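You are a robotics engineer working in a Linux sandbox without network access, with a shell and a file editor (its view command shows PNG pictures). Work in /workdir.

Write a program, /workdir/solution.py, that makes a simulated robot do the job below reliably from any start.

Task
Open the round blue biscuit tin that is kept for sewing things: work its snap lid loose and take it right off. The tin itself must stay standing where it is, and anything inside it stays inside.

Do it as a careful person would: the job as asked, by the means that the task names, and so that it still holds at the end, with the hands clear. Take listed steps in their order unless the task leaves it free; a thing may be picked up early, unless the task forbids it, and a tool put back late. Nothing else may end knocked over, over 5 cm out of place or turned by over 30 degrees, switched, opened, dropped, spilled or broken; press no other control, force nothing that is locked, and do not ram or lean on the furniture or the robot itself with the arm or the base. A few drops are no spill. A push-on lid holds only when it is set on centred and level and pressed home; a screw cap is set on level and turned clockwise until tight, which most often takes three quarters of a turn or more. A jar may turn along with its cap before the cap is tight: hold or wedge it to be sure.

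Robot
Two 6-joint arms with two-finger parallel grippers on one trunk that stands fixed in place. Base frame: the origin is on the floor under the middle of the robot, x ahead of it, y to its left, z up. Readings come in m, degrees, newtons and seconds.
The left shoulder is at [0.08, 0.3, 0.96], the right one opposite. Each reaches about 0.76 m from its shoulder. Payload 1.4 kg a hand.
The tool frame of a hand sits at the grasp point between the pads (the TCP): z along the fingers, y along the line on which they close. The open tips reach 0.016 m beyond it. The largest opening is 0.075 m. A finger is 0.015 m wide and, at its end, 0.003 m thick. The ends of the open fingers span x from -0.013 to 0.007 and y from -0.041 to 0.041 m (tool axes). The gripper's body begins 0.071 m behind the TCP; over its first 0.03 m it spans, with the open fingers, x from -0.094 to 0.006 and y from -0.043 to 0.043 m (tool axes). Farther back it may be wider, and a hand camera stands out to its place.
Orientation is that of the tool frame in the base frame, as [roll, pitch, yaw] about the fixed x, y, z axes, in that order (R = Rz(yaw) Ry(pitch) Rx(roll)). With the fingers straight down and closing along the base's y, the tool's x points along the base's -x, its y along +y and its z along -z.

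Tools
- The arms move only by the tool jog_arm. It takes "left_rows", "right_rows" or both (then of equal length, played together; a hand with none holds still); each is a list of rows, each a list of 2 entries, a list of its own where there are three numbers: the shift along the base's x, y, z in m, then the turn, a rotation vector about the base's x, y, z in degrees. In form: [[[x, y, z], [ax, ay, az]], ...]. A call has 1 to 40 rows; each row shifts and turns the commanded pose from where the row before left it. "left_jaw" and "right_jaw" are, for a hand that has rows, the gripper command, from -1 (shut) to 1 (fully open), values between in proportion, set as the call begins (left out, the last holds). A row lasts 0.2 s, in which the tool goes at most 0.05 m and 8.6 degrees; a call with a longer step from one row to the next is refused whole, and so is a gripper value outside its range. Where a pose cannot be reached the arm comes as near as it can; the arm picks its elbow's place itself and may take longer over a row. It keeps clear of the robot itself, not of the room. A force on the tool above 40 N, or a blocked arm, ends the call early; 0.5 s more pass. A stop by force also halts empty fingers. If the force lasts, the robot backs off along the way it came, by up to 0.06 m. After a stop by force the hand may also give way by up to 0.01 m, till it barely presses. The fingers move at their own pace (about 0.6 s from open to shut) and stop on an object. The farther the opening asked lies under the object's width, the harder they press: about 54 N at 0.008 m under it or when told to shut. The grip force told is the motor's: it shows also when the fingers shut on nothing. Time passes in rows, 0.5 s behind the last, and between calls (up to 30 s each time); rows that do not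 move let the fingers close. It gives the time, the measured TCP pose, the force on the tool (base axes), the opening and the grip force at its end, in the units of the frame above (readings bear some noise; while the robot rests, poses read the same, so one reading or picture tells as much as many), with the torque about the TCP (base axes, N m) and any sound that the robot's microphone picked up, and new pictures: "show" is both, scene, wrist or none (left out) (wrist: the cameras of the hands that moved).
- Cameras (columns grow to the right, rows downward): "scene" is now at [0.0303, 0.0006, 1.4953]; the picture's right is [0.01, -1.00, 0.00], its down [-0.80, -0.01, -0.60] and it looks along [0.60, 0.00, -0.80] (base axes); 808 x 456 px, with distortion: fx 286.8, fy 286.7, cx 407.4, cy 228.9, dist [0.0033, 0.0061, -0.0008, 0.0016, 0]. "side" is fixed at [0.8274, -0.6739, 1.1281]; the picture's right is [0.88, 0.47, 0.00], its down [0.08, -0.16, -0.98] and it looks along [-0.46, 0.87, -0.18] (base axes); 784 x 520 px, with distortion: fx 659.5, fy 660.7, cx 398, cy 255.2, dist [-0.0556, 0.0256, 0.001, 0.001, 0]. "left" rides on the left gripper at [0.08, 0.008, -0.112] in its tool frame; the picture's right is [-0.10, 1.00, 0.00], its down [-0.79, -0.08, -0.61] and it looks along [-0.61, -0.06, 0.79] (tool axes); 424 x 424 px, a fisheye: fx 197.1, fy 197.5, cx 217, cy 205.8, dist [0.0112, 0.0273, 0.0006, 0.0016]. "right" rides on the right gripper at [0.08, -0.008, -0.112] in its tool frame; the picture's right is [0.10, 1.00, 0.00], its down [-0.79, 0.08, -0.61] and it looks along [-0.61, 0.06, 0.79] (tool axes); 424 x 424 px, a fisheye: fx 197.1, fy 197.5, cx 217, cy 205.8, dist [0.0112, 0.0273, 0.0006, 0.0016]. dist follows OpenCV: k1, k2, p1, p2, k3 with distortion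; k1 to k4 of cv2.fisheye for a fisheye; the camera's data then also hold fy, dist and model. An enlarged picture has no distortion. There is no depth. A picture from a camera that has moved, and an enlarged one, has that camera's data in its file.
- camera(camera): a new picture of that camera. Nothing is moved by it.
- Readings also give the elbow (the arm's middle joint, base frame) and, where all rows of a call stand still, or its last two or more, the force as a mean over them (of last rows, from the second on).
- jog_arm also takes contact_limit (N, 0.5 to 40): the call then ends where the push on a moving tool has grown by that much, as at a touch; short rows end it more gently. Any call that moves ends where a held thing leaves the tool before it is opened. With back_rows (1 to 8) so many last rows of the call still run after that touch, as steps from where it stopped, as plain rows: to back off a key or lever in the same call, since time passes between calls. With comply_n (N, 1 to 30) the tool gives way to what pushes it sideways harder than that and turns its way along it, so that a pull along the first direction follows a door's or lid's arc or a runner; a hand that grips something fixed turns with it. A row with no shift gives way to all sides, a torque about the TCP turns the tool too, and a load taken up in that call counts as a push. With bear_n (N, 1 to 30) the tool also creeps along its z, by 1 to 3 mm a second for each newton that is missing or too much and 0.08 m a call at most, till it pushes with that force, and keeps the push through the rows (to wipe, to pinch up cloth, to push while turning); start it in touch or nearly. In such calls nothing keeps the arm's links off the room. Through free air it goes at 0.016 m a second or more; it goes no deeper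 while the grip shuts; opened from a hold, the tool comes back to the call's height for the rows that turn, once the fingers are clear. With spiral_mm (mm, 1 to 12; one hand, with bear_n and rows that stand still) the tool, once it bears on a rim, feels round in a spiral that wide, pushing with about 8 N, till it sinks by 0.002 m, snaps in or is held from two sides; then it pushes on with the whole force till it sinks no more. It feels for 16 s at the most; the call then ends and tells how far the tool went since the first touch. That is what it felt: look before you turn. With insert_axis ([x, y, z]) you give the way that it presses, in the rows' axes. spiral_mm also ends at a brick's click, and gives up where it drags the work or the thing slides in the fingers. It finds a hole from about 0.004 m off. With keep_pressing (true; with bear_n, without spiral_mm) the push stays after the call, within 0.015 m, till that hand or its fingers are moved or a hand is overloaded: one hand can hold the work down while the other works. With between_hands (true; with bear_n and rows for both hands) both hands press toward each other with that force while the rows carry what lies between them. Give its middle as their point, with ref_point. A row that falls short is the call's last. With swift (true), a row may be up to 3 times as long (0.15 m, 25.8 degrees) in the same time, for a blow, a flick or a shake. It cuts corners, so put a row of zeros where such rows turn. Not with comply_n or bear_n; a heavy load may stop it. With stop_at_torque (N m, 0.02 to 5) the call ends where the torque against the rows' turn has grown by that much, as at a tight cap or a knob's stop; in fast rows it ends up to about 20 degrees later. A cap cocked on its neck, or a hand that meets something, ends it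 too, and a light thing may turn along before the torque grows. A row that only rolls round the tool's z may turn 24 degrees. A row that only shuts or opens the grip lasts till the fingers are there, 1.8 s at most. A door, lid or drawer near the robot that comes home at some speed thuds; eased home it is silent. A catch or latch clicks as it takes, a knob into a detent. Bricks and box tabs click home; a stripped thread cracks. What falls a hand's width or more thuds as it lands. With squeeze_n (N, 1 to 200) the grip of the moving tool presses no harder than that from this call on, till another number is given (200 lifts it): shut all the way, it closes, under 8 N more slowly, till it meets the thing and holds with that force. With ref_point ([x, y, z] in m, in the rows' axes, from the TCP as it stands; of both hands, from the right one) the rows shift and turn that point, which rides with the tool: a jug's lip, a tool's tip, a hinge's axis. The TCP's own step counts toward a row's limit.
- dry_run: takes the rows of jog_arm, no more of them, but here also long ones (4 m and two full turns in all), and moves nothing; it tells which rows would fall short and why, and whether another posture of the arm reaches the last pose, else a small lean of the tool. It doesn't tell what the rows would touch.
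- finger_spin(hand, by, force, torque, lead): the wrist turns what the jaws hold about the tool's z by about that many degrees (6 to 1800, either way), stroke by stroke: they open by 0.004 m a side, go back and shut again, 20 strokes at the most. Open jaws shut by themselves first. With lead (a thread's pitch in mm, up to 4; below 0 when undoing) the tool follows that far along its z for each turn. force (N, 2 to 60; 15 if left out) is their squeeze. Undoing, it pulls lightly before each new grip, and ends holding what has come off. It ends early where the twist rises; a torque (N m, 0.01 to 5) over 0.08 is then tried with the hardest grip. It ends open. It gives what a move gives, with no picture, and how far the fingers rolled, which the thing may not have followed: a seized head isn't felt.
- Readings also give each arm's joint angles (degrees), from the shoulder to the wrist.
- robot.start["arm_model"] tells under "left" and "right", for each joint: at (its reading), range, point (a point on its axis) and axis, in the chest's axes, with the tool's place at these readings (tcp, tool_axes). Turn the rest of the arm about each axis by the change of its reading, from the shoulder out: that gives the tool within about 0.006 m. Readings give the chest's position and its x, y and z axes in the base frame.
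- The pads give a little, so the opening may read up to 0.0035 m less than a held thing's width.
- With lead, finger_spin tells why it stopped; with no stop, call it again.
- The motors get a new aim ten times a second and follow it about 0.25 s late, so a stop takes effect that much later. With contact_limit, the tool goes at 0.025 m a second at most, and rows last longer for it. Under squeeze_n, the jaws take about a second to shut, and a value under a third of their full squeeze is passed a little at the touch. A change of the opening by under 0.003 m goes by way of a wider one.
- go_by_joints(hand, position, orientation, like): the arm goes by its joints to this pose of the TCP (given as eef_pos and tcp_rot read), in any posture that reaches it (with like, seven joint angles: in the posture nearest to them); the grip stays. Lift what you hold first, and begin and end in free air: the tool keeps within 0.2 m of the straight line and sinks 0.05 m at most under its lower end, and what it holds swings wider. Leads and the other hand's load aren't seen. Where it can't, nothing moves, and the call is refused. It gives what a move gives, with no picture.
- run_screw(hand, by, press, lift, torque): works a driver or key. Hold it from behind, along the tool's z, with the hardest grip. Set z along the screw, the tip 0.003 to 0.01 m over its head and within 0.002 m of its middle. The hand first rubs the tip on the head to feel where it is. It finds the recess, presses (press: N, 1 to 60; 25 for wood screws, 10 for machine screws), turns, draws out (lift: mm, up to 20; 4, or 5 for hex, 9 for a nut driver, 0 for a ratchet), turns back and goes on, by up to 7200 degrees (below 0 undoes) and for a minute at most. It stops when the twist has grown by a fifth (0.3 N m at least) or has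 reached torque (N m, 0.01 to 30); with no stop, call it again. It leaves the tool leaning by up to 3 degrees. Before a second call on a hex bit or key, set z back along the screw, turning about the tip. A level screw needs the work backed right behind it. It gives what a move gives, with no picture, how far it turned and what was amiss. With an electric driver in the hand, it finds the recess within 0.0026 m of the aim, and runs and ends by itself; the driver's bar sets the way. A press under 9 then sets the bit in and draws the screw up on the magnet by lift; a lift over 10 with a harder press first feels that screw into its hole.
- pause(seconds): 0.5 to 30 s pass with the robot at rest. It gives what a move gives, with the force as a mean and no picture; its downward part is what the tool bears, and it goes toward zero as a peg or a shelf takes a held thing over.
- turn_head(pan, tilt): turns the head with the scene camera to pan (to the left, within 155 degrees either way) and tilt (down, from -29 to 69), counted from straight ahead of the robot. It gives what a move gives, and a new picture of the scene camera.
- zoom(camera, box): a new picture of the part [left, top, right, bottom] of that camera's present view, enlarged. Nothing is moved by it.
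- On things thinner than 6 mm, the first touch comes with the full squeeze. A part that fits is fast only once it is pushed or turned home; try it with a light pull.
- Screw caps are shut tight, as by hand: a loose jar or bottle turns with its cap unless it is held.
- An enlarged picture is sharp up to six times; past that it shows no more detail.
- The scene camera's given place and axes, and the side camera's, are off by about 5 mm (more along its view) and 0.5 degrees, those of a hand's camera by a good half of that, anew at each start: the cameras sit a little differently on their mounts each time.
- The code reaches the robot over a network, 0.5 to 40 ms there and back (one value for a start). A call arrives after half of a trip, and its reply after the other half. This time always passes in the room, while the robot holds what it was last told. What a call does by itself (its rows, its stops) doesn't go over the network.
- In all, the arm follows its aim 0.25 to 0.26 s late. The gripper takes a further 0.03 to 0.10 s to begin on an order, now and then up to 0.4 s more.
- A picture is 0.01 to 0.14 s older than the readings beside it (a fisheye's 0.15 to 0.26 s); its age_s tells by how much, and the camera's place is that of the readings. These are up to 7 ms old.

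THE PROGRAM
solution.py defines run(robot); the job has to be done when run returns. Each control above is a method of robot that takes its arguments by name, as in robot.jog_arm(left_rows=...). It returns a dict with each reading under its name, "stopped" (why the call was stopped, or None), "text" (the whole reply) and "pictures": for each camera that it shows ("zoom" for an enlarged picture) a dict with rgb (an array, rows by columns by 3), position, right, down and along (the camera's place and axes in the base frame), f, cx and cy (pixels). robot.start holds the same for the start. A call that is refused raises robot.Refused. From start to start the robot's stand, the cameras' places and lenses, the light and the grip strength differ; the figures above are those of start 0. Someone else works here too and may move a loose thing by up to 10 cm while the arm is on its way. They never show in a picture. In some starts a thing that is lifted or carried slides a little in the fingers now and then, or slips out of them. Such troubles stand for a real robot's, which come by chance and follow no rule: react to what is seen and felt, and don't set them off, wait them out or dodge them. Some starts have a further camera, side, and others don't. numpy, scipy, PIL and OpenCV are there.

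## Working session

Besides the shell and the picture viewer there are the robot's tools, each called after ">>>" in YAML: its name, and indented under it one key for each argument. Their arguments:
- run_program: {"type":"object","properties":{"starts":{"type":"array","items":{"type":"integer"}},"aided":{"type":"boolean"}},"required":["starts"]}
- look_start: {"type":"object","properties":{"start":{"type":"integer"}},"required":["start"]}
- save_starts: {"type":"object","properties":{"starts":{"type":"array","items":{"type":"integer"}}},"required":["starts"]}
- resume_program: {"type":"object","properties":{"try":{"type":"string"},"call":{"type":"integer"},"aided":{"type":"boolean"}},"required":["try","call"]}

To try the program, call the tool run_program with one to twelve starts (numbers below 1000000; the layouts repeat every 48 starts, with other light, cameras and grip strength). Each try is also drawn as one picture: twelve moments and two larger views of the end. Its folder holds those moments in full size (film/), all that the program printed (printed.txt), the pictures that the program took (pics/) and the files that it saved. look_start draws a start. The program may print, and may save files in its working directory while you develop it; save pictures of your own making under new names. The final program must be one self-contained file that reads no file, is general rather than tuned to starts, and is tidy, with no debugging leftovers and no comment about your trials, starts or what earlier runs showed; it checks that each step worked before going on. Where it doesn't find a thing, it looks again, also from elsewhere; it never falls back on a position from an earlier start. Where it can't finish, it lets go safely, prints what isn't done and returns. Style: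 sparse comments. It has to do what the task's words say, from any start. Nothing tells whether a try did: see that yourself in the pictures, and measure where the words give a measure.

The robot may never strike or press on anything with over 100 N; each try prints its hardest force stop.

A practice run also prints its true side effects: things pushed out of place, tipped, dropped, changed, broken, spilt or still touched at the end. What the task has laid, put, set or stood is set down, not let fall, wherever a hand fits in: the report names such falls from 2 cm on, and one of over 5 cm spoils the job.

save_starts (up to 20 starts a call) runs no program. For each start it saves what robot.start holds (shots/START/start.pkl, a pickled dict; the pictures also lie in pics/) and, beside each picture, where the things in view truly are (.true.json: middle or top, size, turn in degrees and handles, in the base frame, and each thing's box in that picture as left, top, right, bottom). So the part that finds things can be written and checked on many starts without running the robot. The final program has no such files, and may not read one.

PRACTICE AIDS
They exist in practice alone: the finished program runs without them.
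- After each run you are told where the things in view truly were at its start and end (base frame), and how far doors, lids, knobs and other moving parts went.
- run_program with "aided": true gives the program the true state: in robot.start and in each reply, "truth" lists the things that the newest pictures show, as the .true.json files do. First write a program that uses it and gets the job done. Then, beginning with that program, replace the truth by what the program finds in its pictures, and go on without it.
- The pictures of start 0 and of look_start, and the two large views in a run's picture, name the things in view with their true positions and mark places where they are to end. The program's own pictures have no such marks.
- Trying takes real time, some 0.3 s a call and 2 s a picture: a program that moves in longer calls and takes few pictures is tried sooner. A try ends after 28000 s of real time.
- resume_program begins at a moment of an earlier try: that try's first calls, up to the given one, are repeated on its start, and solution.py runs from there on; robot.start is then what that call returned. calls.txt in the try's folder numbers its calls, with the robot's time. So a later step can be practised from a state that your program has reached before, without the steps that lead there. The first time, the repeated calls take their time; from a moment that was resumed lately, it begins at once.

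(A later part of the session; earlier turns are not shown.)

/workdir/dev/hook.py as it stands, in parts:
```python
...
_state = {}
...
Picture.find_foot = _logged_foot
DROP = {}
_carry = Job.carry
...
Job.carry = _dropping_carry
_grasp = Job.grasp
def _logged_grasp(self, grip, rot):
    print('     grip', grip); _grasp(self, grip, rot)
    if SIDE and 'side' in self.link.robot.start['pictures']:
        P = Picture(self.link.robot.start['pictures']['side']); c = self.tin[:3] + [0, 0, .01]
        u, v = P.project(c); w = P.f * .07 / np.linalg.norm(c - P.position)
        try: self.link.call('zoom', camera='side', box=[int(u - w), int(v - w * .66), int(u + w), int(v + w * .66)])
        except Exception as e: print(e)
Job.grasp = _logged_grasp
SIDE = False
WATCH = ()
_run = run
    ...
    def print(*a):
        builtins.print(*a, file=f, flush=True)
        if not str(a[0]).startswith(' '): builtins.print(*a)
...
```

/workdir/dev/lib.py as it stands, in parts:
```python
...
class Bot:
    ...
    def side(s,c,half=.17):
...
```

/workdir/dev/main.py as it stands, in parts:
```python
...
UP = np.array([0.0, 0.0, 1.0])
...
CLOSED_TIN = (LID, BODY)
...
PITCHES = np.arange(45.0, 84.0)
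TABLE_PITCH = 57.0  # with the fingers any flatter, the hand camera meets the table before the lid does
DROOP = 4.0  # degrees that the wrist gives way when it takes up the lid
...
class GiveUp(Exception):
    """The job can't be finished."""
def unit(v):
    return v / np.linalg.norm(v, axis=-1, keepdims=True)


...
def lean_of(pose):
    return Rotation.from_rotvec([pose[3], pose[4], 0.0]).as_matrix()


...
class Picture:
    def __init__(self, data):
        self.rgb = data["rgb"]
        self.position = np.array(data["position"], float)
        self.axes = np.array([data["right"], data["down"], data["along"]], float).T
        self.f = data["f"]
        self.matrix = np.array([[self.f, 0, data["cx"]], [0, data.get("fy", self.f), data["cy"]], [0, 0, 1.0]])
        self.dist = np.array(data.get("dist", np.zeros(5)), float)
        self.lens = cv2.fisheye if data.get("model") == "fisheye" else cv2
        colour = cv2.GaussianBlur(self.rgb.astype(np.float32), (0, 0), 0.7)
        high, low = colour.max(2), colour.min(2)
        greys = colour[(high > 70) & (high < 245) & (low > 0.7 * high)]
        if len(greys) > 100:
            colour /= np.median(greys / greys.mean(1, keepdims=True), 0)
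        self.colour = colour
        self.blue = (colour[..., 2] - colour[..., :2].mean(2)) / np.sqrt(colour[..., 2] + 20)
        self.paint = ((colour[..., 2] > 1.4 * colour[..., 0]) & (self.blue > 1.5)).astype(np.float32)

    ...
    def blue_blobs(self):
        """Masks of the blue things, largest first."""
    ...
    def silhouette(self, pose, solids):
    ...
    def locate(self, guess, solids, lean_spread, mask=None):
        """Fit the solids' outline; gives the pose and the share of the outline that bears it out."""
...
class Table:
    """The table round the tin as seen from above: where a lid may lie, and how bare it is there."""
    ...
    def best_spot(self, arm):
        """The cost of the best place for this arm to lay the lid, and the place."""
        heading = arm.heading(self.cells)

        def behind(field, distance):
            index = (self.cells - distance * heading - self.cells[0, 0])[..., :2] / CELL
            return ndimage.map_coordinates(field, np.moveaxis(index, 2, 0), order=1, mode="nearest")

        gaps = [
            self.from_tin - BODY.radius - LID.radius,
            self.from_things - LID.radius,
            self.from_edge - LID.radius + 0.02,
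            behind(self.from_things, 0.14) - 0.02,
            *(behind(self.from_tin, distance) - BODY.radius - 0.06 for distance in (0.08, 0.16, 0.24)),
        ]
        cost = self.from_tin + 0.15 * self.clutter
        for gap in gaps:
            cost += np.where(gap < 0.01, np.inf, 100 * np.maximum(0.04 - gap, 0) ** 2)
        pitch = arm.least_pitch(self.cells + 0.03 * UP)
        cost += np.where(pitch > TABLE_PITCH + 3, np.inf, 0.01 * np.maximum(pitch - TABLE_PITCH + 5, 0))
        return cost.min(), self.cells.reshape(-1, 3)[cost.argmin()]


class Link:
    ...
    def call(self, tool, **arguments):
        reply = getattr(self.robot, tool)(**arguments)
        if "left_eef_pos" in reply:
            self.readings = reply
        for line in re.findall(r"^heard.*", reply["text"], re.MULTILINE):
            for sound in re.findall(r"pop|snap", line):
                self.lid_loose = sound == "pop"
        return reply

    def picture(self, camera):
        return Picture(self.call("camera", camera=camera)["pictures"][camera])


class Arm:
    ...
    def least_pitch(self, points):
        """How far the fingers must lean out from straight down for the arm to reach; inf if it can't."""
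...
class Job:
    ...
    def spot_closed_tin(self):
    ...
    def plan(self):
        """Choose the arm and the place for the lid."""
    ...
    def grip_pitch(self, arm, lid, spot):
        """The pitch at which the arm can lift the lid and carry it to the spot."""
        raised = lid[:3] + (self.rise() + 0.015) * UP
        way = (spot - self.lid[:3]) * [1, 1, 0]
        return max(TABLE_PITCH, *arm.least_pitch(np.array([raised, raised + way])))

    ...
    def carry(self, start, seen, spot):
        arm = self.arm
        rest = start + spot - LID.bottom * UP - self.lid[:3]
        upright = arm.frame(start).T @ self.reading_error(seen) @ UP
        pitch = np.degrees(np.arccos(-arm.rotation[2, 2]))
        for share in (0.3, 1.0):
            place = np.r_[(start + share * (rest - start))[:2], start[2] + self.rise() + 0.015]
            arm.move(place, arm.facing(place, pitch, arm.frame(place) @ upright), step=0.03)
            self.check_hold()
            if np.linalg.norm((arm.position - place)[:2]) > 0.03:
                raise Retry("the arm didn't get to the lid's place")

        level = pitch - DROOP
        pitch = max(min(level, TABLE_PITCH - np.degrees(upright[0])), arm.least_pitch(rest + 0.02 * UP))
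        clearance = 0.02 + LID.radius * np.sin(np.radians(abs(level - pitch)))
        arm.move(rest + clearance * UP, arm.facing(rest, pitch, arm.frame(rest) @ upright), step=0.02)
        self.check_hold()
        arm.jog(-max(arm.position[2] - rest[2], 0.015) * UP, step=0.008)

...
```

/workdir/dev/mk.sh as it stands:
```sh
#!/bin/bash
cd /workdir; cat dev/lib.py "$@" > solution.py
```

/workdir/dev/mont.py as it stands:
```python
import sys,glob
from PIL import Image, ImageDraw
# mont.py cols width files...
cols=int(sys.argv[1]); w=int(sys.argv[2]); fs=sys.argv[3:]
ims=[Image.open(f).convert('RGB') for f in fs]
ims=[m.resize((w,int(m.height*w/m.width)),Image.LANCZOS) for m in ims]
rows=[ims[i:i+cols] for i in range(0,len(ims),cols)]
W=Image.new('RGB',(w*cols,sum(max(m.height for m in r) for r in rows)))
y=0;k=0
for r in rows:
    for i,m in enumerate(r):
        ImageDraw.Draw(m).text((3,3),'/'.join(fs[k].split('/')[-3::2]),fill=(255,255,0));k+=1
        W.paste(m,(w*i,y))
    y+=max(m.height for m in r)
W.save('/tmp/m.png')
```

```bash
cd /workdir && python3 - <<'E'
h=open('dev/hook.py').read()
h=h.replace("_grasp = Job.grasp","""_flid = Picture.find_lid
def _logged_flid(self, tin):
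    p = _flid(self, tin); t = _state.get('truth', {}).get('lid')
    print('     loose lid', None if p is None else (p[:3], np.degrees(p[3:]).round()), 'tin', tin[:3], (t['centre'], t['tilt']) if t else ''); return p
Picture.find_lid = _logged_flid
_grasp = Job.grasp""")
open('dev/hook.py','w').write(h)
E
cat > dev/mk.py <<'E'
import sys,pickle,numpy as np
# mk.py start:share ... [SIDE] [WATCH]
s=open('dev/main.py').read(); h=open('dev/hook.py').read(); D={}
for a in sys.argv[1:]:
    if ':' in a:
        n,v=a.split(':'); st=pickle.load(open(f'shots/{n}/start.pkl','rb')); D[tuple(float(x) for x in np.round(st['left_eef_pos'],4))]=float(v)
    elif a=='SIDE': h=h.replace('SIDE = False','SIDE = True')
    elif a=='WATCH': h=h.replace('WATCH = ()',"WATCH = ('loosen','lift','carry','let_go')")
open('solution.py','w').write(s+h.replace('DROP = {}','DROP = %r'%D))
E
cat > dev/tr.sh <<'E'
sed 's/  */ /g; s/\[ /\[/g; s/ \]/\]/g' $1/trace.txt | grep -v "withdraw" | cut -c1-${2:-150}
E
python3 dev/mk.py SIDE
```

```text
(no output)
```

>>> run_program:
  starts: [12,15]
  aided: true

```text
start 12: the program ran to its end; ended at 53 s after 49 calls; force stops 0; side effects: none; picture: runs/013_start12/film.png
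truly, at the start (base frame, m): biscuit tin middle [0.643, -0.035, 0.842], turned -45.0 degrees; clothes brush middle [0.378, 0.173, 0.816], turned -33.0 degrees; curved ruler middle [0.708, 0.461, 0.801], turned -52.0 degrees; lid middle [0.643, -0.035, 0.888], turned -45.0 degrees
truly, at the end (base frame, m): biscuit tin middle [0.637, -0.033, 0.842], turned -44.0 degrees; clothes brush middle [0.378, 0.173, 0.816], turned -33.0 degrees; lid middle [0.618, 0.187, 0.817], turned -26.0 degrees; pattern weight middle [0.648, -0.072, 0.823], turned -45.0 degrees; pattern weight middle [0.598, -0.023, 0.823], turned -45.0 degrees; curved ruler middle [0.708, 0.461, 0.801], turned -52.0 degrees; pattern weight middle [0.665, -0.005, 0.823], turned -45.0 degrees
Done: the lid is off and lies beside the tin.

start 15: the program ran to its end; ended at 53 s after 48 calls; force stops 0; side effects: none; picture: runs/013_start15/film.png
truly, at the start (base frame, m): biscuit tin middle [0.608, 0.0, 0.842], turned -45.0 degrees; clothes brush middle [0.343, 0.209, 0.816], turned -33.0 degrees; curved ruler middle [0.672, 0.497, 0.801], turned -52.0 degrees; lid middle [0.608, 0.0, 0.888], turned -45.0 degrees
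truly, at the end (base frame, m): biscuit tin middle [0.607, -0.001, 0.842], turned -45.0 degrees; clothes brush middle [0.343, 0.209, 0.816], turned -33.0 degrees; curved ruler middle [0.672, 0.497, 0.801], turned -52.0 degrees; pattern weight middle [0.568, 0.009, 0.823], turned -45.0 degrees; pattern weight middle [0.635, 0.027, 0.823], turned -45.0 degrees; pattern weight middle [0.617, -0.04, 0.823], turned -45.0 degrees; lid middle [0.723, -0.197, 0.817], turned -64.0 degrees
Done: the lid is off and lies beside the tin.
```

```bash
cd /workdir; sh dev/tr.sh runs/013_start15 130; sh dev/tr.sh runs/013_start12 130 | sed -n '/grip/,/carry/p'; python3 dev/mont.py 2 800 runs/013_start15/film/11_*.png runs/013_start15/film/08_*.png $(ls runs/013_start15/pics/*zoom.png | tail -1) $(ls runs/013_start12/pics/*zoom.png | sed -n 3p)
```

```text
 fit f=307 2 [0.6123 0.0028 0.8729] [0. -0.] sup 0.96 ('true', [0.608, 0.0, 0.888], 0, [0.608, 0.0, 0.842])
 fit f=1043 2 [0.6095 0.0015 0.8749] [0. -0.] sup 0.91 ('true', [0.608, 0.0, 0.888], 0, [0.608, 0.0, 0.842])
 plan right [0.7345 -0.1885 0.7879] 58.0
 3.3 approach r [0. 0. 0.1095] -> [0.399, -0.2964, 0.9896] p1.1 e70 F [-3.0, -0.1, -2.2] o 0.0558 
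 6.6 approach r [0.1141 0.2449 0.0053] -> [0.5128, -0.0534, 1.0052] p58.2 e100 F [0.3, -0.6, 2.0] o 0.0558 
 fit f=197 2 [0.6025 -0.0114 0.8461] [-2. 6.1] sup 0.66 ('true', [0.608, 0.0, 0.888], 0, [0.608, 0.0, 0.842])
 9.2 approach r [0.0734 0.0288 -0.0682] -> [0.5812, -0.0243, 0.9323] p56.6 e86 F [-5.0, -1.4, -0.2] o 0.0558 
 foot [0.001 0.]
 fit f=197 2 [0.6119 -0.0123 0.8577] [-2.2 6.5] sup 0.61 ('true', [0.608, 0.0, 0.888], 0, [0.608, 0.0, 0.842])
 grip [0.6157 -0.0119 0.8749]
 11.1 grasp r [0.0345 0.0124 -0.0294] -> [0.6181, -0.0105, 0.9053] p56.7 e74 F [-2.9, -1.1, 0.3] o 0.0558 
 12.4 grasp r [-0.0024 -0.0014 -0.0144] -> [0.619, -0.0104, 0.8992] p57.8 e76 F [1.3, 0.9, 2.5] o 0.0558 
 14.0 grasp r [-0.0033 -0.0015 -0.0173] -> [0.6164, -0.012, 0.8795] p57.6 e79 F [-0.8, 0.9, 2.0] o 0.0558 
 14.9 grasp r [-0.0007 0.0001 -0.003] -> [0.6156, -0.0124, 0.876] p57.6 e79 F [-1.8, -0.6, 1.7] o 0.0558 
 15.8 grasp r [0.0001 0.0005 -0.003] -> [0.6161, -0.0122, 0.8759] p57.8 e79 F [-0.4, 0.0, 2.5] o 0.0558 
 16.7 grasp r [-0.0004 0.0003 -0.003] -> [0.6169, -0.01, 0.8757] p58.3 e80 F [1.0, 0.0, 2.9] o 0.0558 
 17.6 grasp r [-0.0012 -0.0019 -0.003] -> [0.6186, -0.0113, 0.8754] p59.1 e80 F [2.0, 1.1, 2.3] o 0.0558 
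 19.8 grasp r [0. 0. 0.] -> [0.6186, -0.0113, 0.8753] p59.1 e80 F [0.8, -0.1, 2.1] o 0.0198 
 20.7 loosen r [0. 0. 0.006] -> [0.6189, -0.0117, 0.8754] p59.1 e80 F [-0.6, -0.7, 1.0] o 0.0198 
 21.6 loosen r [-0.0003 0.0004 0.006] -> [0.6188, -0.0113, 0.8756] p59.1 e80 F [-0.7, -1.2, -1.5] o 0.0198 
 22.6 loosen r [-0.0002 0. 0.006] -> [0.6184, -0.0127, 0.8755] p58.4 e80 F [-3.9, -1.6, -1.6] o 0.0198 heard: pop 
 23.5 loosen r [0.0002 0.0014 0.006] -> [0.6174, -0.0112, 0.8763] p58.0 e79 F [1.6, 0.5, -3.2] o 0.0198 
 24.4 loosen r [0.0012 -0.0001 0.006] -> [0.6168, -0.012, 0.8768] p57.2 e78 F [1.4, 0.9, -4.0] o 0.0198 heard: snap 
 25.3 loosen r [0.0018 0.0007 0.006] -> [0.6159, -0.0126, 0.8774] p56.4 e77 F [0.6, 0.6, -5.2] o 0.0198 
 26.2 loosen r [0.0027 0.0013 0.006] -> [0.6159, -0.0114, 0.8819] p55.3 e75 F [1.3, 0.0, -4.6] o 0.0198 heard: pop 
 27.1 loosen r [0.0027 0.0001 0.006] -> [0.6171, -0.013, 0.8853] p54.7 e74 F [2.7, 2.5, -2.6] o 0.0198 
 28.3 lift r [0.0015 0.0017 0.013] -> [0.6164, -0.0114, 0.8937] p55.1 e73 F [0.9, -0.1, -3.3] o 0.0198 
 29.4 lift r [0.0022 0.0001 0.013] -> [0.6184, -0.0109, 0.9062] p56.1 e73 F [-5.3, -2.7, -3.8] o 0.0198 
 30.5 lift r [0.0002 -0.0004 0.013] -> [0.6203, -0.0118, 0.9202] p57.5 e73 F [5.1, 3.2, -2.2] o 0.0198 
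 foot [-0.001 -0.001]
 31.9 carry r [0.0358 -0.0565 0.0151] -> [0.655, -0.0663, 0.9397] p58.0 e67 F [-4.2, -1.6, -3.7] o 0.0198 
 33.8 carry r [0.0886 -0.135 -0.0044] -> [0.7432, -0.2008, 0.9376] p57.6 e30 F [-6.1, -0.5, -1.0] o 0.0198 
 35.8 carry r [0.0004 -0.0005 -0.108] -> [0.7414, -0.2013, 0.8329] p51.0 e27 F [-10.0, -1.6, 0.3] o 0.0198 
 37.3 carry r [0. 0. -0.0286] -> [0.7473, -0.2004, 0.8161] p52.7 e30 F [0.4, 0.7, -0.1] o 0.0201 
 38.3 let_go r [0. 0. -0.003] -> [0.748, -0.2007, 0.8155] p52.9 e30 F [0.8, 0.5, 0.2] o 0.0201 
 39.2 let_go r [0. 0. -0.003] -> [0.7491, -0.1997, 0.8139] p53.5 e31 F [-9.5, -1.7, 1.0] o 0.0201 
 40.1 let_go r [0. 0. -0.003] -> [0.7489, -0.1988, 0.8136] p53.6 e31 F [-5.4, -1.1, 0.3] o 0.0201 
 41.9 let_go r [0. 0. 0.] -> [0.7508, -0.1995, 0.8083] p54.0 e31 F [-8.3, -1.0, -0.1] o 0.0209 
 42.8 let_go r [0. 0. -0.003] -> [0.7481, -0.2003, 0.809] p53.6 e33 F [-16.0, -2.7, 1.0] o 0.0209 
 43.8 let_go r [0. 0. -0.003] -> [0.7506, -0.1996, 0.8086] p54.1 e32 F [3.7, -0.2, -0.6] o 0.021 
 44.7 let_go r [0. 0. -0.003] -> [0.7498, -0.1999, 0.808] p54.0 e33 F [-8.3, -1.6, 1.4] o 0.0209 
 46.2 let_go r [0. 0. 0.] -> [0.7505, -0.2, 0.8085] p54.1 e32 F [-4.7, -0.5, 1.0] o 0.0556 
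 47.9 let_go r [-0.0069 -0.001 0.07] -> [0.7459, -0.201, 0.8672] p54.2 e31 F [9.7, 1.3, -0.7] o 0.0556 
 49.7 let_go r [-0.0594 -0.0086 0.1277] -> [0.6866, -0.2085, 0.9939] p54.1 e49 F [1.5, 0.8, -1.6] o 0.0556 
 52.4 let_go r [-0.2879 -0.089 0.001] -> [0.3953, -0.2973, 0.9937] p1.6 e69 F [1.1, 0.4, -2.4] o 0.0556 
 foot [-0.001 -0.001]
 loose lid (array([0.7245, -0.1955, 0.8039]), array([0., 0.])) tin [0.6085 0.0005 0.8749] ([0.723, -0.197, 0.817], 0)
Done: the lid is off and lies beside the tin.
 grip [0.6471 -0.0406 0.9025]
 10.8 grasp l [0.0374 -0.0222 -0.0188] -> [0.6497, -0.0412, 0.934] p59.6 e47 F [-10.4, 5.3, -1.5] o 0.0561 
 12.1 grasp l [-0.0026 0.0006 -0.0155] -> [0.6477, -0.0413, 0.919] p59.3 e50 F [-0.2, 0.4, 1.6] o 0.0561 
 13.2 grasp l [-0.0006 0.0007 -0.0095] -> [0.6473, -0.0406, 0.9093] p59.4 e53 F [2.7, -1.9, 1.8] o 0.0561 
 14.1 grasp l [-0.0002 0. -0.003] -> [0.6475, -0.041, 0.9092] p59.5 e53 F [0.2, 1.1, 2.2] o 0.0561 
 15.1 grasp l [-0.0004 0.0004 -0.003] -> [0.6475, -0.0412, 0.9063] p59.8 e54 F [4.8, -3.1, 3.4] o 0.0561 
 16.0 grasp l [-0.0004 0.0006 -0.003] -> [0.6488, -0.0419, 0.9063] p60.5 e54 F [7.1, -4.1, 1.6] o 0.0561 
 16.9 grasp l [-0.0017 0.0013 -0.003] -> [0.6515, -0.0432, 0.9057] p61.9 e55 F [6.4, -2.9, 1.4] o 0.0561 
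 17.8 grasp l [-0.0044 0.0026 -0.003] -> [0.6489, -0.0414, 0.9057] p62.5 e58 F [6.4, -3.9, 2.7] o 0.0561 
 19.9 grasp l [0. 0. 0.] -> [0.6489, -0.0406, 0.9053] p62.5 e59 F [7.0, -3.5, 1.7] o 0.0193 
 20.9 loosen l [0. 0. 0.006] -> [0.6489, -0.0407, 0.9056] p62.5 e59 F [1.9, -1.1, -0.1] o 0.0193 
 21.8 loosen l [0. 0.0001 0.006] -> [0.6489, -0.0406, 0.906] p62.4 e58 F [5.5, -3.2, -3.3] o 0.0193 
 22.7 loosen l [0. 0. 0.006] -> [0.647, -0.0394, 0.9061] p61.3 e58 F [-3.9, 2.4, -2.6] o 0.0193 heard: pop 
 23.7 loosen l [0.0019 -0.0012 0.006] -> [0.6456, -0.0387, 0.9094] p60.3 e56 F [-2.3, 1.7, -3.6] o 0.0193 
 24.6 loosen l [0.0033 -0.0019 0.006] -> [0.6445, -0.0379, 0.9152] p58.8 e53 F [-10.8, 5.9, -2.7] o 0.0193 
 25.7 lift l [0.0044 -0.0027 0.013] -> [0.6463, -0.0394, 0.9242] p58.8 e50 F [3.1, -2.2, 0.1] o 0.0193 
 26.8 lift l [0.0026 -0.0012 0.013] -> [0.6479, -0.0398, 0.9276] p59.4 e49 F [-3.8, 0.9, -1.1] o 0.0193 
 27.9 lift l [0.001 -0.0008 0.013] -> [0.6481, -0.0407, 0.9311] p59.6 e49 F [-5.9, 2.1, -3.0] o 0.0193 
 29.0 lift l [0.0008 0.0001 0.013] -> [0.6508, -0.0413, 0.9477] p60.3 e45 F [-2.4, 1.9, -3.8] o 0.0193 
 foot [-0.006 0.002]
 30.4 carry l [-0.0124 0.0697 0.0176] -> [0.6367, 0.0255, 0.9641] p59.8 e66 F [10.0, -6.0, -0.1] o 0.0193 
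```

View /tmp/m.png

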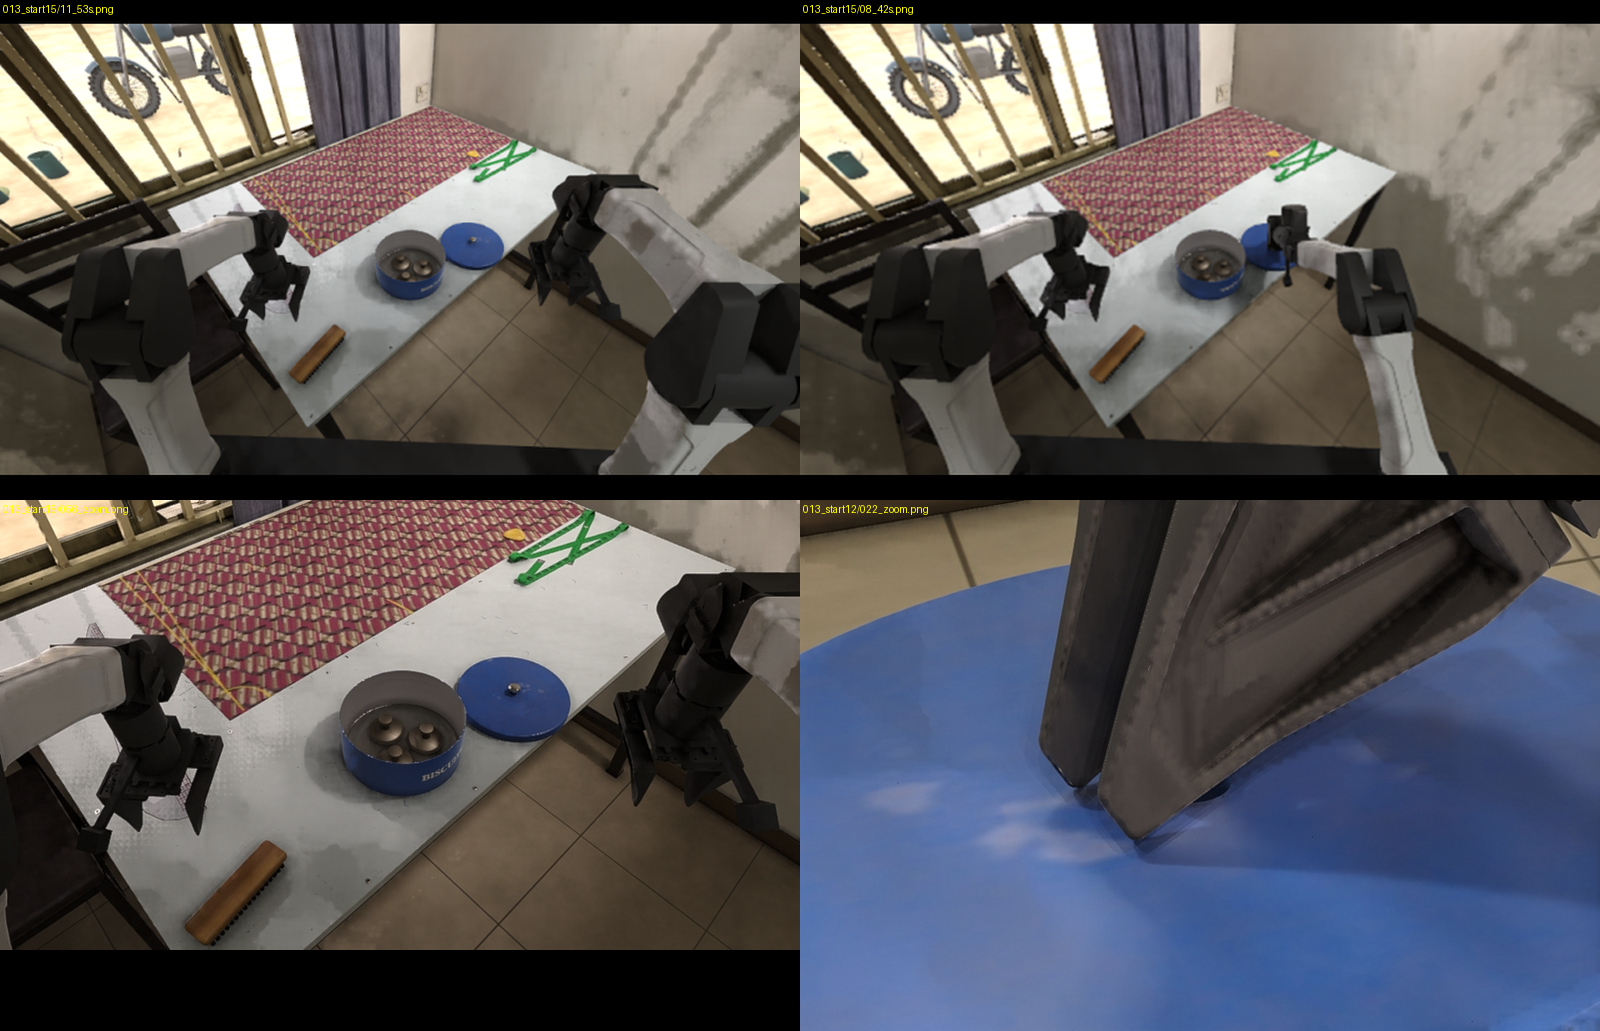

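```bash
cd /workdir && python3 - <<'E'
import pickle,numpy as np,json
s=open('dev/main.py').read()
s=s.replace("cost = self.from_tin + 0.15 * self.clutter","cost = self.from_tin + 0.15 * self.clutter + 0.5 * np.maximum(0.18 - self.from_edge, 0)")
s=s.replace("0.01 * np.maximum(pitch - TABLE_PITCH + 5, 0))","0.01 * (pitch - PITCHES[0]))")
s=s.replace("arm.least_pitch(rest + 0.02 * UP))","arm.least_pitch(rest + 0.02 * UP) + DROOP / 2)")
open('dev/main.py','w').write(s)
h=open('dev/hook.py').read()
h=h.replace("    if SIDE and 'side'","    if SIDE: self.link.picture(self.arm.side)\n    if SIDE and 'side'")
h=h.replace("        except Exception as e: print(e)\n","        except Exception as e: print(e)\n    if ABORT: self.arm = None; raise GiveUp('abort')\n")
h=h.replace("SIDE = False","SIDE = False\nABORT = False")
open('dev/hook.py','w').write(h)
m=open('dev/mk.py').read()
m=m.replace("    elif a=='WATCH'","    elif a=='ABORT': h=h.replace('ABORT = False','ABORT = True')\n    elif a=='WATCH'")
open('dev/mk.py','w').write(m)
for n in range(48):
    st=pickle.load(open(f'shots/{n}/start.pkl','rb'))
    if 'side' in st['pictures']:
        t=[x for x in json.load(open(f'shots/{n}/pics/000_scene.true.json'))['things'] if x['name']=='lid'][0]['centre']
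        d=np.array(t)-st['pictures']['side']['position']; h=np.array(t[:2])-[.06,.3]; h/=np.linalg.norm(h)
        print(n,t[:2],'angle %.0f elev %.0f dist %.2f'%(np.degrees(np.arctan2(h[0]*d[1]-h[1]*d[0],h@d[:2])),np.degrees(np.arctan2(-d[2],np.hypot(*d[:2]))),np.linalg.norm(d)),end='; ')
E
cat > dev/t4.py <<'E'
import sys,pickle,json,numpy as np
sys.path.insert(0,'dev')
from main import *
np.set_printoptions(precision=3,suppress=True,linewidth=200)
class R: pass
for n in range(48):
    r=R(); r.start=pickle.load(open(f'shots/{n}/start.pkl','rb')); j=Job(r); j.scene=Picture(r.start['pictures']['scene'])
    j.tin=j.lid=j.spot_closed_tin(); T=Table(j.scene,j.tin,j.scene.silhouette(j.lid,j.solids))
    o=[T.best_spot(a) for a in j.arms]; a,s=j.plan()
    print(n,a.side[0],(s-j.tin[:3])[:2],'%.2f %.2f'%(o[0][0],o[1][0]),j.grip_pitch(a,j.lid,s),end=' | ' if n%3<2 else '\n')
E
echo; python3 dev/t4.py
```

```text
0 [0.608, 0.0] angle 137 elev 19 dist 0.75; 1 [0.679, -0.071] angle 141 elev 21 dist 0.73; 2 [0.643, -0.035] angle -92 elev 19 dist 0.73; 3 [0.714, 0.035] angle -131 elev 27 dist 0.67; 4 [0.679, 0.0] angle -168 elev 38 dist 0.70; 5 [0.608, 0.0] angle 179 elev 38 dist 0.71; 6 [0.679, -0.071] angle -107 elev 37 dist 0.75; 7 [0.643, -0.035] angle -175 elev 32 dist 1.05; 8 [0.714, 0.035] angle 144 elev 23 dist 0.75; 9 [0.679, 0.0] angle 173 elev 28 dist 0.69; 10 [0.608, 0.0] angle -135 elev 26 dist 1.02; 11 [0.679, -0.071] angle 138 elev 27 dist 0.76; 12 [0.643, -0.035] angle -115 elev 29 dist 0.70; 13 [0.714, 0.035] angle -164 elev 18 dist 0.99; 14 [0.679, 0.0] angle -166 elev 39 dist 0.70; 15 [0.608, 0.0] angle -98 elev 27 dist 0.72; 16 [0.679, -0.071] angle -85 elev 21 dist 0.77; 17 [0.643, -0.035] angle -131 elev 25 dist 0.67; 18 [0.714, 0.035] angle 156 elev 33 dist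 0.74; 19 [0.679, 0.0] angle -157 elev 18 dist 0.99; 20 [0.608, 0.0] angle -178 elev 34 dist 0.70; 21 [0.679, -0.071] angle -97 elev 34 dist 0.77; 22 [0.643, -0.035] angle -152 elev 29 dist 0.67; 23 [0.714, 0.035] angle -155 elev 31 dist 0.67; 24 [0.679, 0.0] angle 134 elev 24 dist 0.78; 25 [0.679, -0.071] angle -118 elev 36 dist 0.73; 26 [0.643, -0.035] angle 166 elev 23 dist 0.68; 27 [0.714, 0.035] angle 173 elev 37 dist 0.72; 28 [0.679, 0.0] angle -127 elev 23 dist 0.67; 29 [0.643, -0.035] angle -145 elev 32 dist 1.04; 30 [0.714, 0.035] angle -138 elev 37 dist 0.70; 31 [0.679, 0.0] angle -150 elev 39 dist 0.70; 32 [0.643, -0.035] angle -98 elev 27 dist 0.73; 33 [0.714, 0.035] angle 159 elev 29 dist 0.72; 34 [0.679, 0.0] angle -123 elev 24 dist 0.67; 35 [0.643, -0.035] angle -119 elev 26 dist 0.69; 36 [0.714, 0.035] angle 160 elev 29 dist 0.72; 37 [0.679, 0.0] angle -139 elev 24 dist 1.01; 38 [0.643, -0.035] angle -94 elev 33 dist 0.76; 39 [0.714, 0.035] angle 164 elev 28 dist 0.71; 40 [0.679, 0.0] angle -170 elev 33 dist 0.68; 41 [0.714, 0.035] angle 158 elev 36 dist 0.75; 42 [0.679, 0.0] angle -136 elev 35 dist 0.69; 43 [0.714, 0.035] angle -149 elev 38 dist 0.70; 44 [0.679, 0.0] angle 174 elev 23 dist 0.67; 45 [0.679, 0.0] angle -147 elev 36 dist 0.69; 46 [0.679, 0.0] angle -95 elev 31 dist 0.75; 47 [0.679, 0.0] angle 148 elev 33 dist 0.76; 
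0 l [0.03 0.23] 0.27 0.38 57.0 | 1 l [-0.035  0.23 ] 0.24 0.48 71.0 | 2 l [-0.025  0.23 ] 0.24 0.44 57.0
3 l [0.   0.23] 0.26 inf 64.0 | 4 l [0.02 0.23] 0.25 inf 61.0 | 5 l [0.015 0.23 ] 0.26 0.39 57.0
6 l [-0.04  0.23] 0.24 0.48 70.0 | 7 l [-0.025  0.23 ] 0.24 0.49 57.0 | 8 l [-0.005  0.235] 0.26 inf 65.0
9 l [0.005 0.23 ] 0.24 inf 60.0 | 10 l [0.025 0.23 ] 0.27 0.35 57.0 | 11 l [-0.04  0.23] 0.24 0.51 73.0
12 l [-0.03  0.23] 0.24 0.43 57.0 | 13 l [0.005 0.23 ] 0.26 inf 63.0 | 14 l [0.01 0.23] 0.25 inf 57.0
15 l [-0.01  0.23] 0.26 0.36 57.0 | 16 l [-0.045  0.23 ] 0.24 0.48 76.0 | 17 l [-0.03  0.23] 0.24 0.43 57.0
18 l [0.    0.235] 0.25 inf 66.0 | 19 l [0.02 0.23] 0.26 inf 62.0 | 20 l [0.   0.23] 0.27 0.36 57.0
21 l [-0.04  0.23] 0.24 0.50 72.0 | 22 l [-0.025  0.235] 0.24 0.45 57.0 | 23 l [-0.005  0.23 ] 0.26 inf 66.0
24 l [-0.015  0.23 ] 0.24 inf 62.0 | 25 l [-0.04  0.23] 0.24 0.50 72.0 | 26 l [-0.03  0.23] 0.24 0.39 57.0
27 l [-0.005  0.235] 0.26 inf 65.0 | 28 l [-0.01  0.23] 0.24 inf 61.0 | 29 l [-0.03  0.23] 0.24 0.47 57.0
30 l [-0.01  0.23] 0.27 inf 68.0 | 31 l [0.   0.23] 0.25 inf 61.0 | 32 l [-0.035  0.23 ] 0.24 0.43 57.0
33 l [-0.01   0.235] 0.28 inf 67.0 | 34 l [0.015 0.23 ] 0.25 inf 60.0 | 35 l [-0.025  0.23 ] 0.24 0.42 57.0
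36 l [-0.005  0.23 ] 0.27 inf 67.0 | 37 l [-0.005  0.23 ] 0.24 inf 59.0 | 38 l [-0.025  0.23 ] 0.24 0.46 57.0
39 l [-0.005  0.235] 0.27 inf 65.0 | 40 l [-0.01   0.235] 0.24 inf 61.0 | 41 l [-0.005  0.23 ] 0.25 inf 67.0
42 l [0.02 0.23] 0.25 inf 64.0 | 43 l [-0.01   0.235] 0.26 inf 67.0 | 44 l [-0.015  0.23 ] 0.24 inf 60.0
45 l [-0.01  0.23] 0.25 inf 61.0 | 46 l [-0.01  0.23] 0.24 inf 61.0 | 47 l [-0.01  0.23] 0.24 inf 61.0
```

```bash
cd /workdir && python3 dev/mk.py SIDE ABORT
```

```text
(no output)
```

>>> run_program:
  starts: [2,15,16,32,46,3]
  aided: true

```text
start 2: the program ran to its end; ended at 18 s after 18 calls; force stops 0; side effects: trim tin/cap is still touched; picture: runs/014_start2/film.png
truly, at the start (base frame, m): biscuit tin middle [0.643, -0.035, 0.842], turned -45.0 degrees; clothes brush middle [0.378, 0.173, 0.816], turned -33.0 degrees; curved ruler middle [0.708, 0.461, 0.801], turned -52.0 degrees; lid middle [0.643, -0.035, 0.888], turned -45.0 degrees
truly, at the end (base frame, m): biscuit tin middle [0.643, -0.036, 0.842], turned -45.0 degrees; lid middle [0.643, -0.036, 0.888], turned -45.0 degrees; clothes brush middle [0.378, 0.173, 0.816], turned -33.0 degrees
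Stopping: abort.
Not done: the lid was not seen to lie clear of the standing tin.

start 15: the program ran to its end; ended at 20 s after 19 calls; force stops 0; side effects: trim tin/cap is still touched; picture: runs/014_start15/film.png
truly, at the start (base frame, m): biscuit tin middle [0.608, 0.0, 0.842], turned -45.0 degrees; clothes brush middle [0.343, 0.209, 0.816], turned -33.0 degrees; curved ruler middle [0.672, 0.497, 0.801], turned -52.0 degrees; lid middle [0.608, 0.0, 0.888], turned -45.0 degrees
truly, at the end (base frame, m): biscuit tin middle [0.608, 0.0, 0.842], turned -45.0 degrees; lid middle [0.608, 0.0, 0.888], turned -45.0 degrees; clothes brush middle [0.343, 0.209, 0.816], turned -33.0 degrees
Stopping: abort.
Not done: the lid was not seen to lie clear of the standing tin.

start 16: the program ran to its end; ended at 22 s after 21 calls; force stops 0; side effects: trim tin/cap is still touched; picture: runs/014_start16/film.png
truly, at the start (base frame, m): biscuit tin middle [0.679, -0.071, 0.842], turned -45.0 degrees; clothes brush middle [0.414, 0.138, 0.816], turned -33.0 degrees; curved ruler middle [0.743, 0.426, 0.801], turned -52.0 degrees; lid middle [0.679, -0.071, 0.888], turned -45.0 degrees
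truly, at the end (base frame, m): biscuit tin middle [0.679, -0.071, 0.842], turned -45.0 degrees; lid middle [0.679, -0.071, 0.888], turned -45.0 degrees; clothes brush middle [0.414, 0.138, 0.816], turned -33.0 degrees
Stopping: abort.
Not done: the lid was not seen to lie clear of the standing tin.

start 32: the program ran to its end; ended at 19 s after 18 calls; force stops 0; side effects: trim tin/cap is still touched; picture: runs/014_start32/film.png
truly, at the start (base frame, m): biscuit tin middle [0.643, -0.035, 0.842], turned -45.0 degrees; clothes brush middle [0.378, 0.173, 0.816], turned -33.0 degrees; curved ruler middle [0.708, 0.461, 0.801], turned -52.0 degrees; lid middle [0.643, -0.035, 0.888], turned -45.0 degrees
truly, at the end (base frame, m): biscuit tin middle [0.643, -0.035, 0.842], turned -45.0 degrees; lid middle [0.643, -0.035, 0.888], turned -45.0 degrees; clothes brush middle [0.378, 0.173, 0.816], turned -33.0 degrees
Stopping: abort.
Not done: the lid was not seen to lie clear of the standing tin.

start 46: the program ran to its end; ended at 21 s after 20 calls; force stops 0; side effects: trim tin/cap is still touched; picture: runs/014_start46/film.png
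truly, at the start (base frame, m): biscuit tin middle [0.679, 0.0, 0.842], turned -45.0 degrees; clothes brush middle [0.414, 0.209, 0.816], turned -33.0 degrees; curved ruler middle [0.743, 0.497, 0.801], turned -52.0 degrees; lid middle [0.679, 0.0, 0.888], turned -45.0 degrees
truly, at the end (base frame, m): biscuit tin middle [0.678, -0.001, 0.842], turned -45.0 degrees; lid middle [0.678, -0.001, 0.888], turned -45.0 degrees; clothes brush middle [0.414, 0.209, 0.816], turned -33.0 degrees
Stopping: abort.
Not done: the lid was not seen to lie clear of the standing tin.

start 3: the program ran to its end; ended at 19 s after 18 calls; force stops 0; side effects: trim tin/cap is still touched; picture: runs/014_start3/film.png
truly, at the start (base frame, m): biscuit tin middle [0.714, 0.035, 0.842], turned -45.0 degrees; clothes brush middle [0.449, 0.244, 0.816], turned -33.0 degrees; lid middle [0.714, 0.035, 0.888], turned -45.0 degrees; curved ruler middle [0.778, 0.532, 0.801], turned -52.0 degrees
truly, at the end (base frame, m): biscuit tin middle [0.714, 0.035, 0.842], turned -45.0 degrees; lid middle [0.714, 0.035, 0.887], turned -45.0 degrees; clothes brush middle [0.449, 0.244, 0.816], turned -33.0 degrees
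Stopping: abort.
Not done: the lid was not seen to lie clear of the standing tin.
```

```bash
cd /workdir && cat > dev/t9.py <<'E'
import sys,pickle,glob,numpy as np
sys.path.insert(0,'dev')
from main import *
np.set_printoptions(precision=1,suppress=True,linewidth=200)
rows=[]
for d in sys.argv[1:]:
    L=pickle.load(open(d+'/log.pkl','rb'))
    H=[e for e in L if e['cam']=='left']; Z=[e for e in L if e['cam']=='zoom'][-1]
    t=np.array([x for x in H[0]['truth'] if x['name']=='lid'][0]['centre'])
    pose=np.r_[t,0,0]; out=[]
    for i,e in enumerate(H):
        P=Picture(e['P']); m=P.blue_blobs()[0]
        last=pose; pose,s=P.locate(pose,CLOSED_TIN,0.1 if i==0 else .01,m)
        r=e['r']; R=Rotation.from_euler('xyz',r['left_tcp_rot'],degrees=True).as_matrix(); p=np.array(r['left_eef_pos'])
        n=lean_of(pose)@UP; f=unit(R[:,2]-n*(n@R[:,2])); F=np.c_[f,np.cross(n,f),n]
        out.append('%s s%.2f'%(1000*(pose[:3]-p)@F,s))
    print(d[9:],'pitch %.0f'%np.degrees(np.arccos(-n@R[:,2])),'open',r['left_opening'],'prev-seen',1000*(last[:3]-p)@F,' now',out[-1])
    im=P.rgb.copy(); cv2.drawContours(im,cv2.findContours(P.silhouette(pose,CLOSED_TIN),0,1)[0],-1,(0,255,0),1)
    z=Z['P']['rgb']; h,w=z.shape[:2]; z=cv2.resize(z[h//5:-h//8,w//4:-w//4],(424,380))
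    rows.append(np.vstack([z,im[:260]]))
rows+= [0*rows[0]]*(-len(rows)%3)
cv2.imwrite('/tmp/m.png',np.vstack([np.hstack(rows[i:i+3]) for i in range(0,len(rows),3)])[...,::-1])
E
python3 dev/t9.py runs/014_start{2,15,16,32,46,3}
```

```text
start2 pitch 55 open 0.0199 prev-seen [  8.1  -1.  -14.3]  now [  4.6  -2.  -17.8] s0.66
start15 pitch 61 open 0.0194 prev-seen [  1.2  -0.2 -18.3]  now [  2.2  -0.9 -16.2] s0.63
start16 pitch 74 open 0.0201 prev-seen [  1.5   2.3 -13.3]  now [  1.6  -1.7 -13.4] s0.43
start32 pitch 60 open 0.0197 prev-seen [  0.4   0.5 -19.9]  now [ -0.2  -0.1 -19.1] s0.63
start46 pitch 62 open 0.0198 prev-seen [  5.4  -3.6 -11.7]  now [  1.8  -2.6 -13.6] s0.60
start3 pitch 69 open 0.0201 prev-seen [  0.4   0.3 -15.1]  now [-18.   23.3 -23.5] s0.18
```

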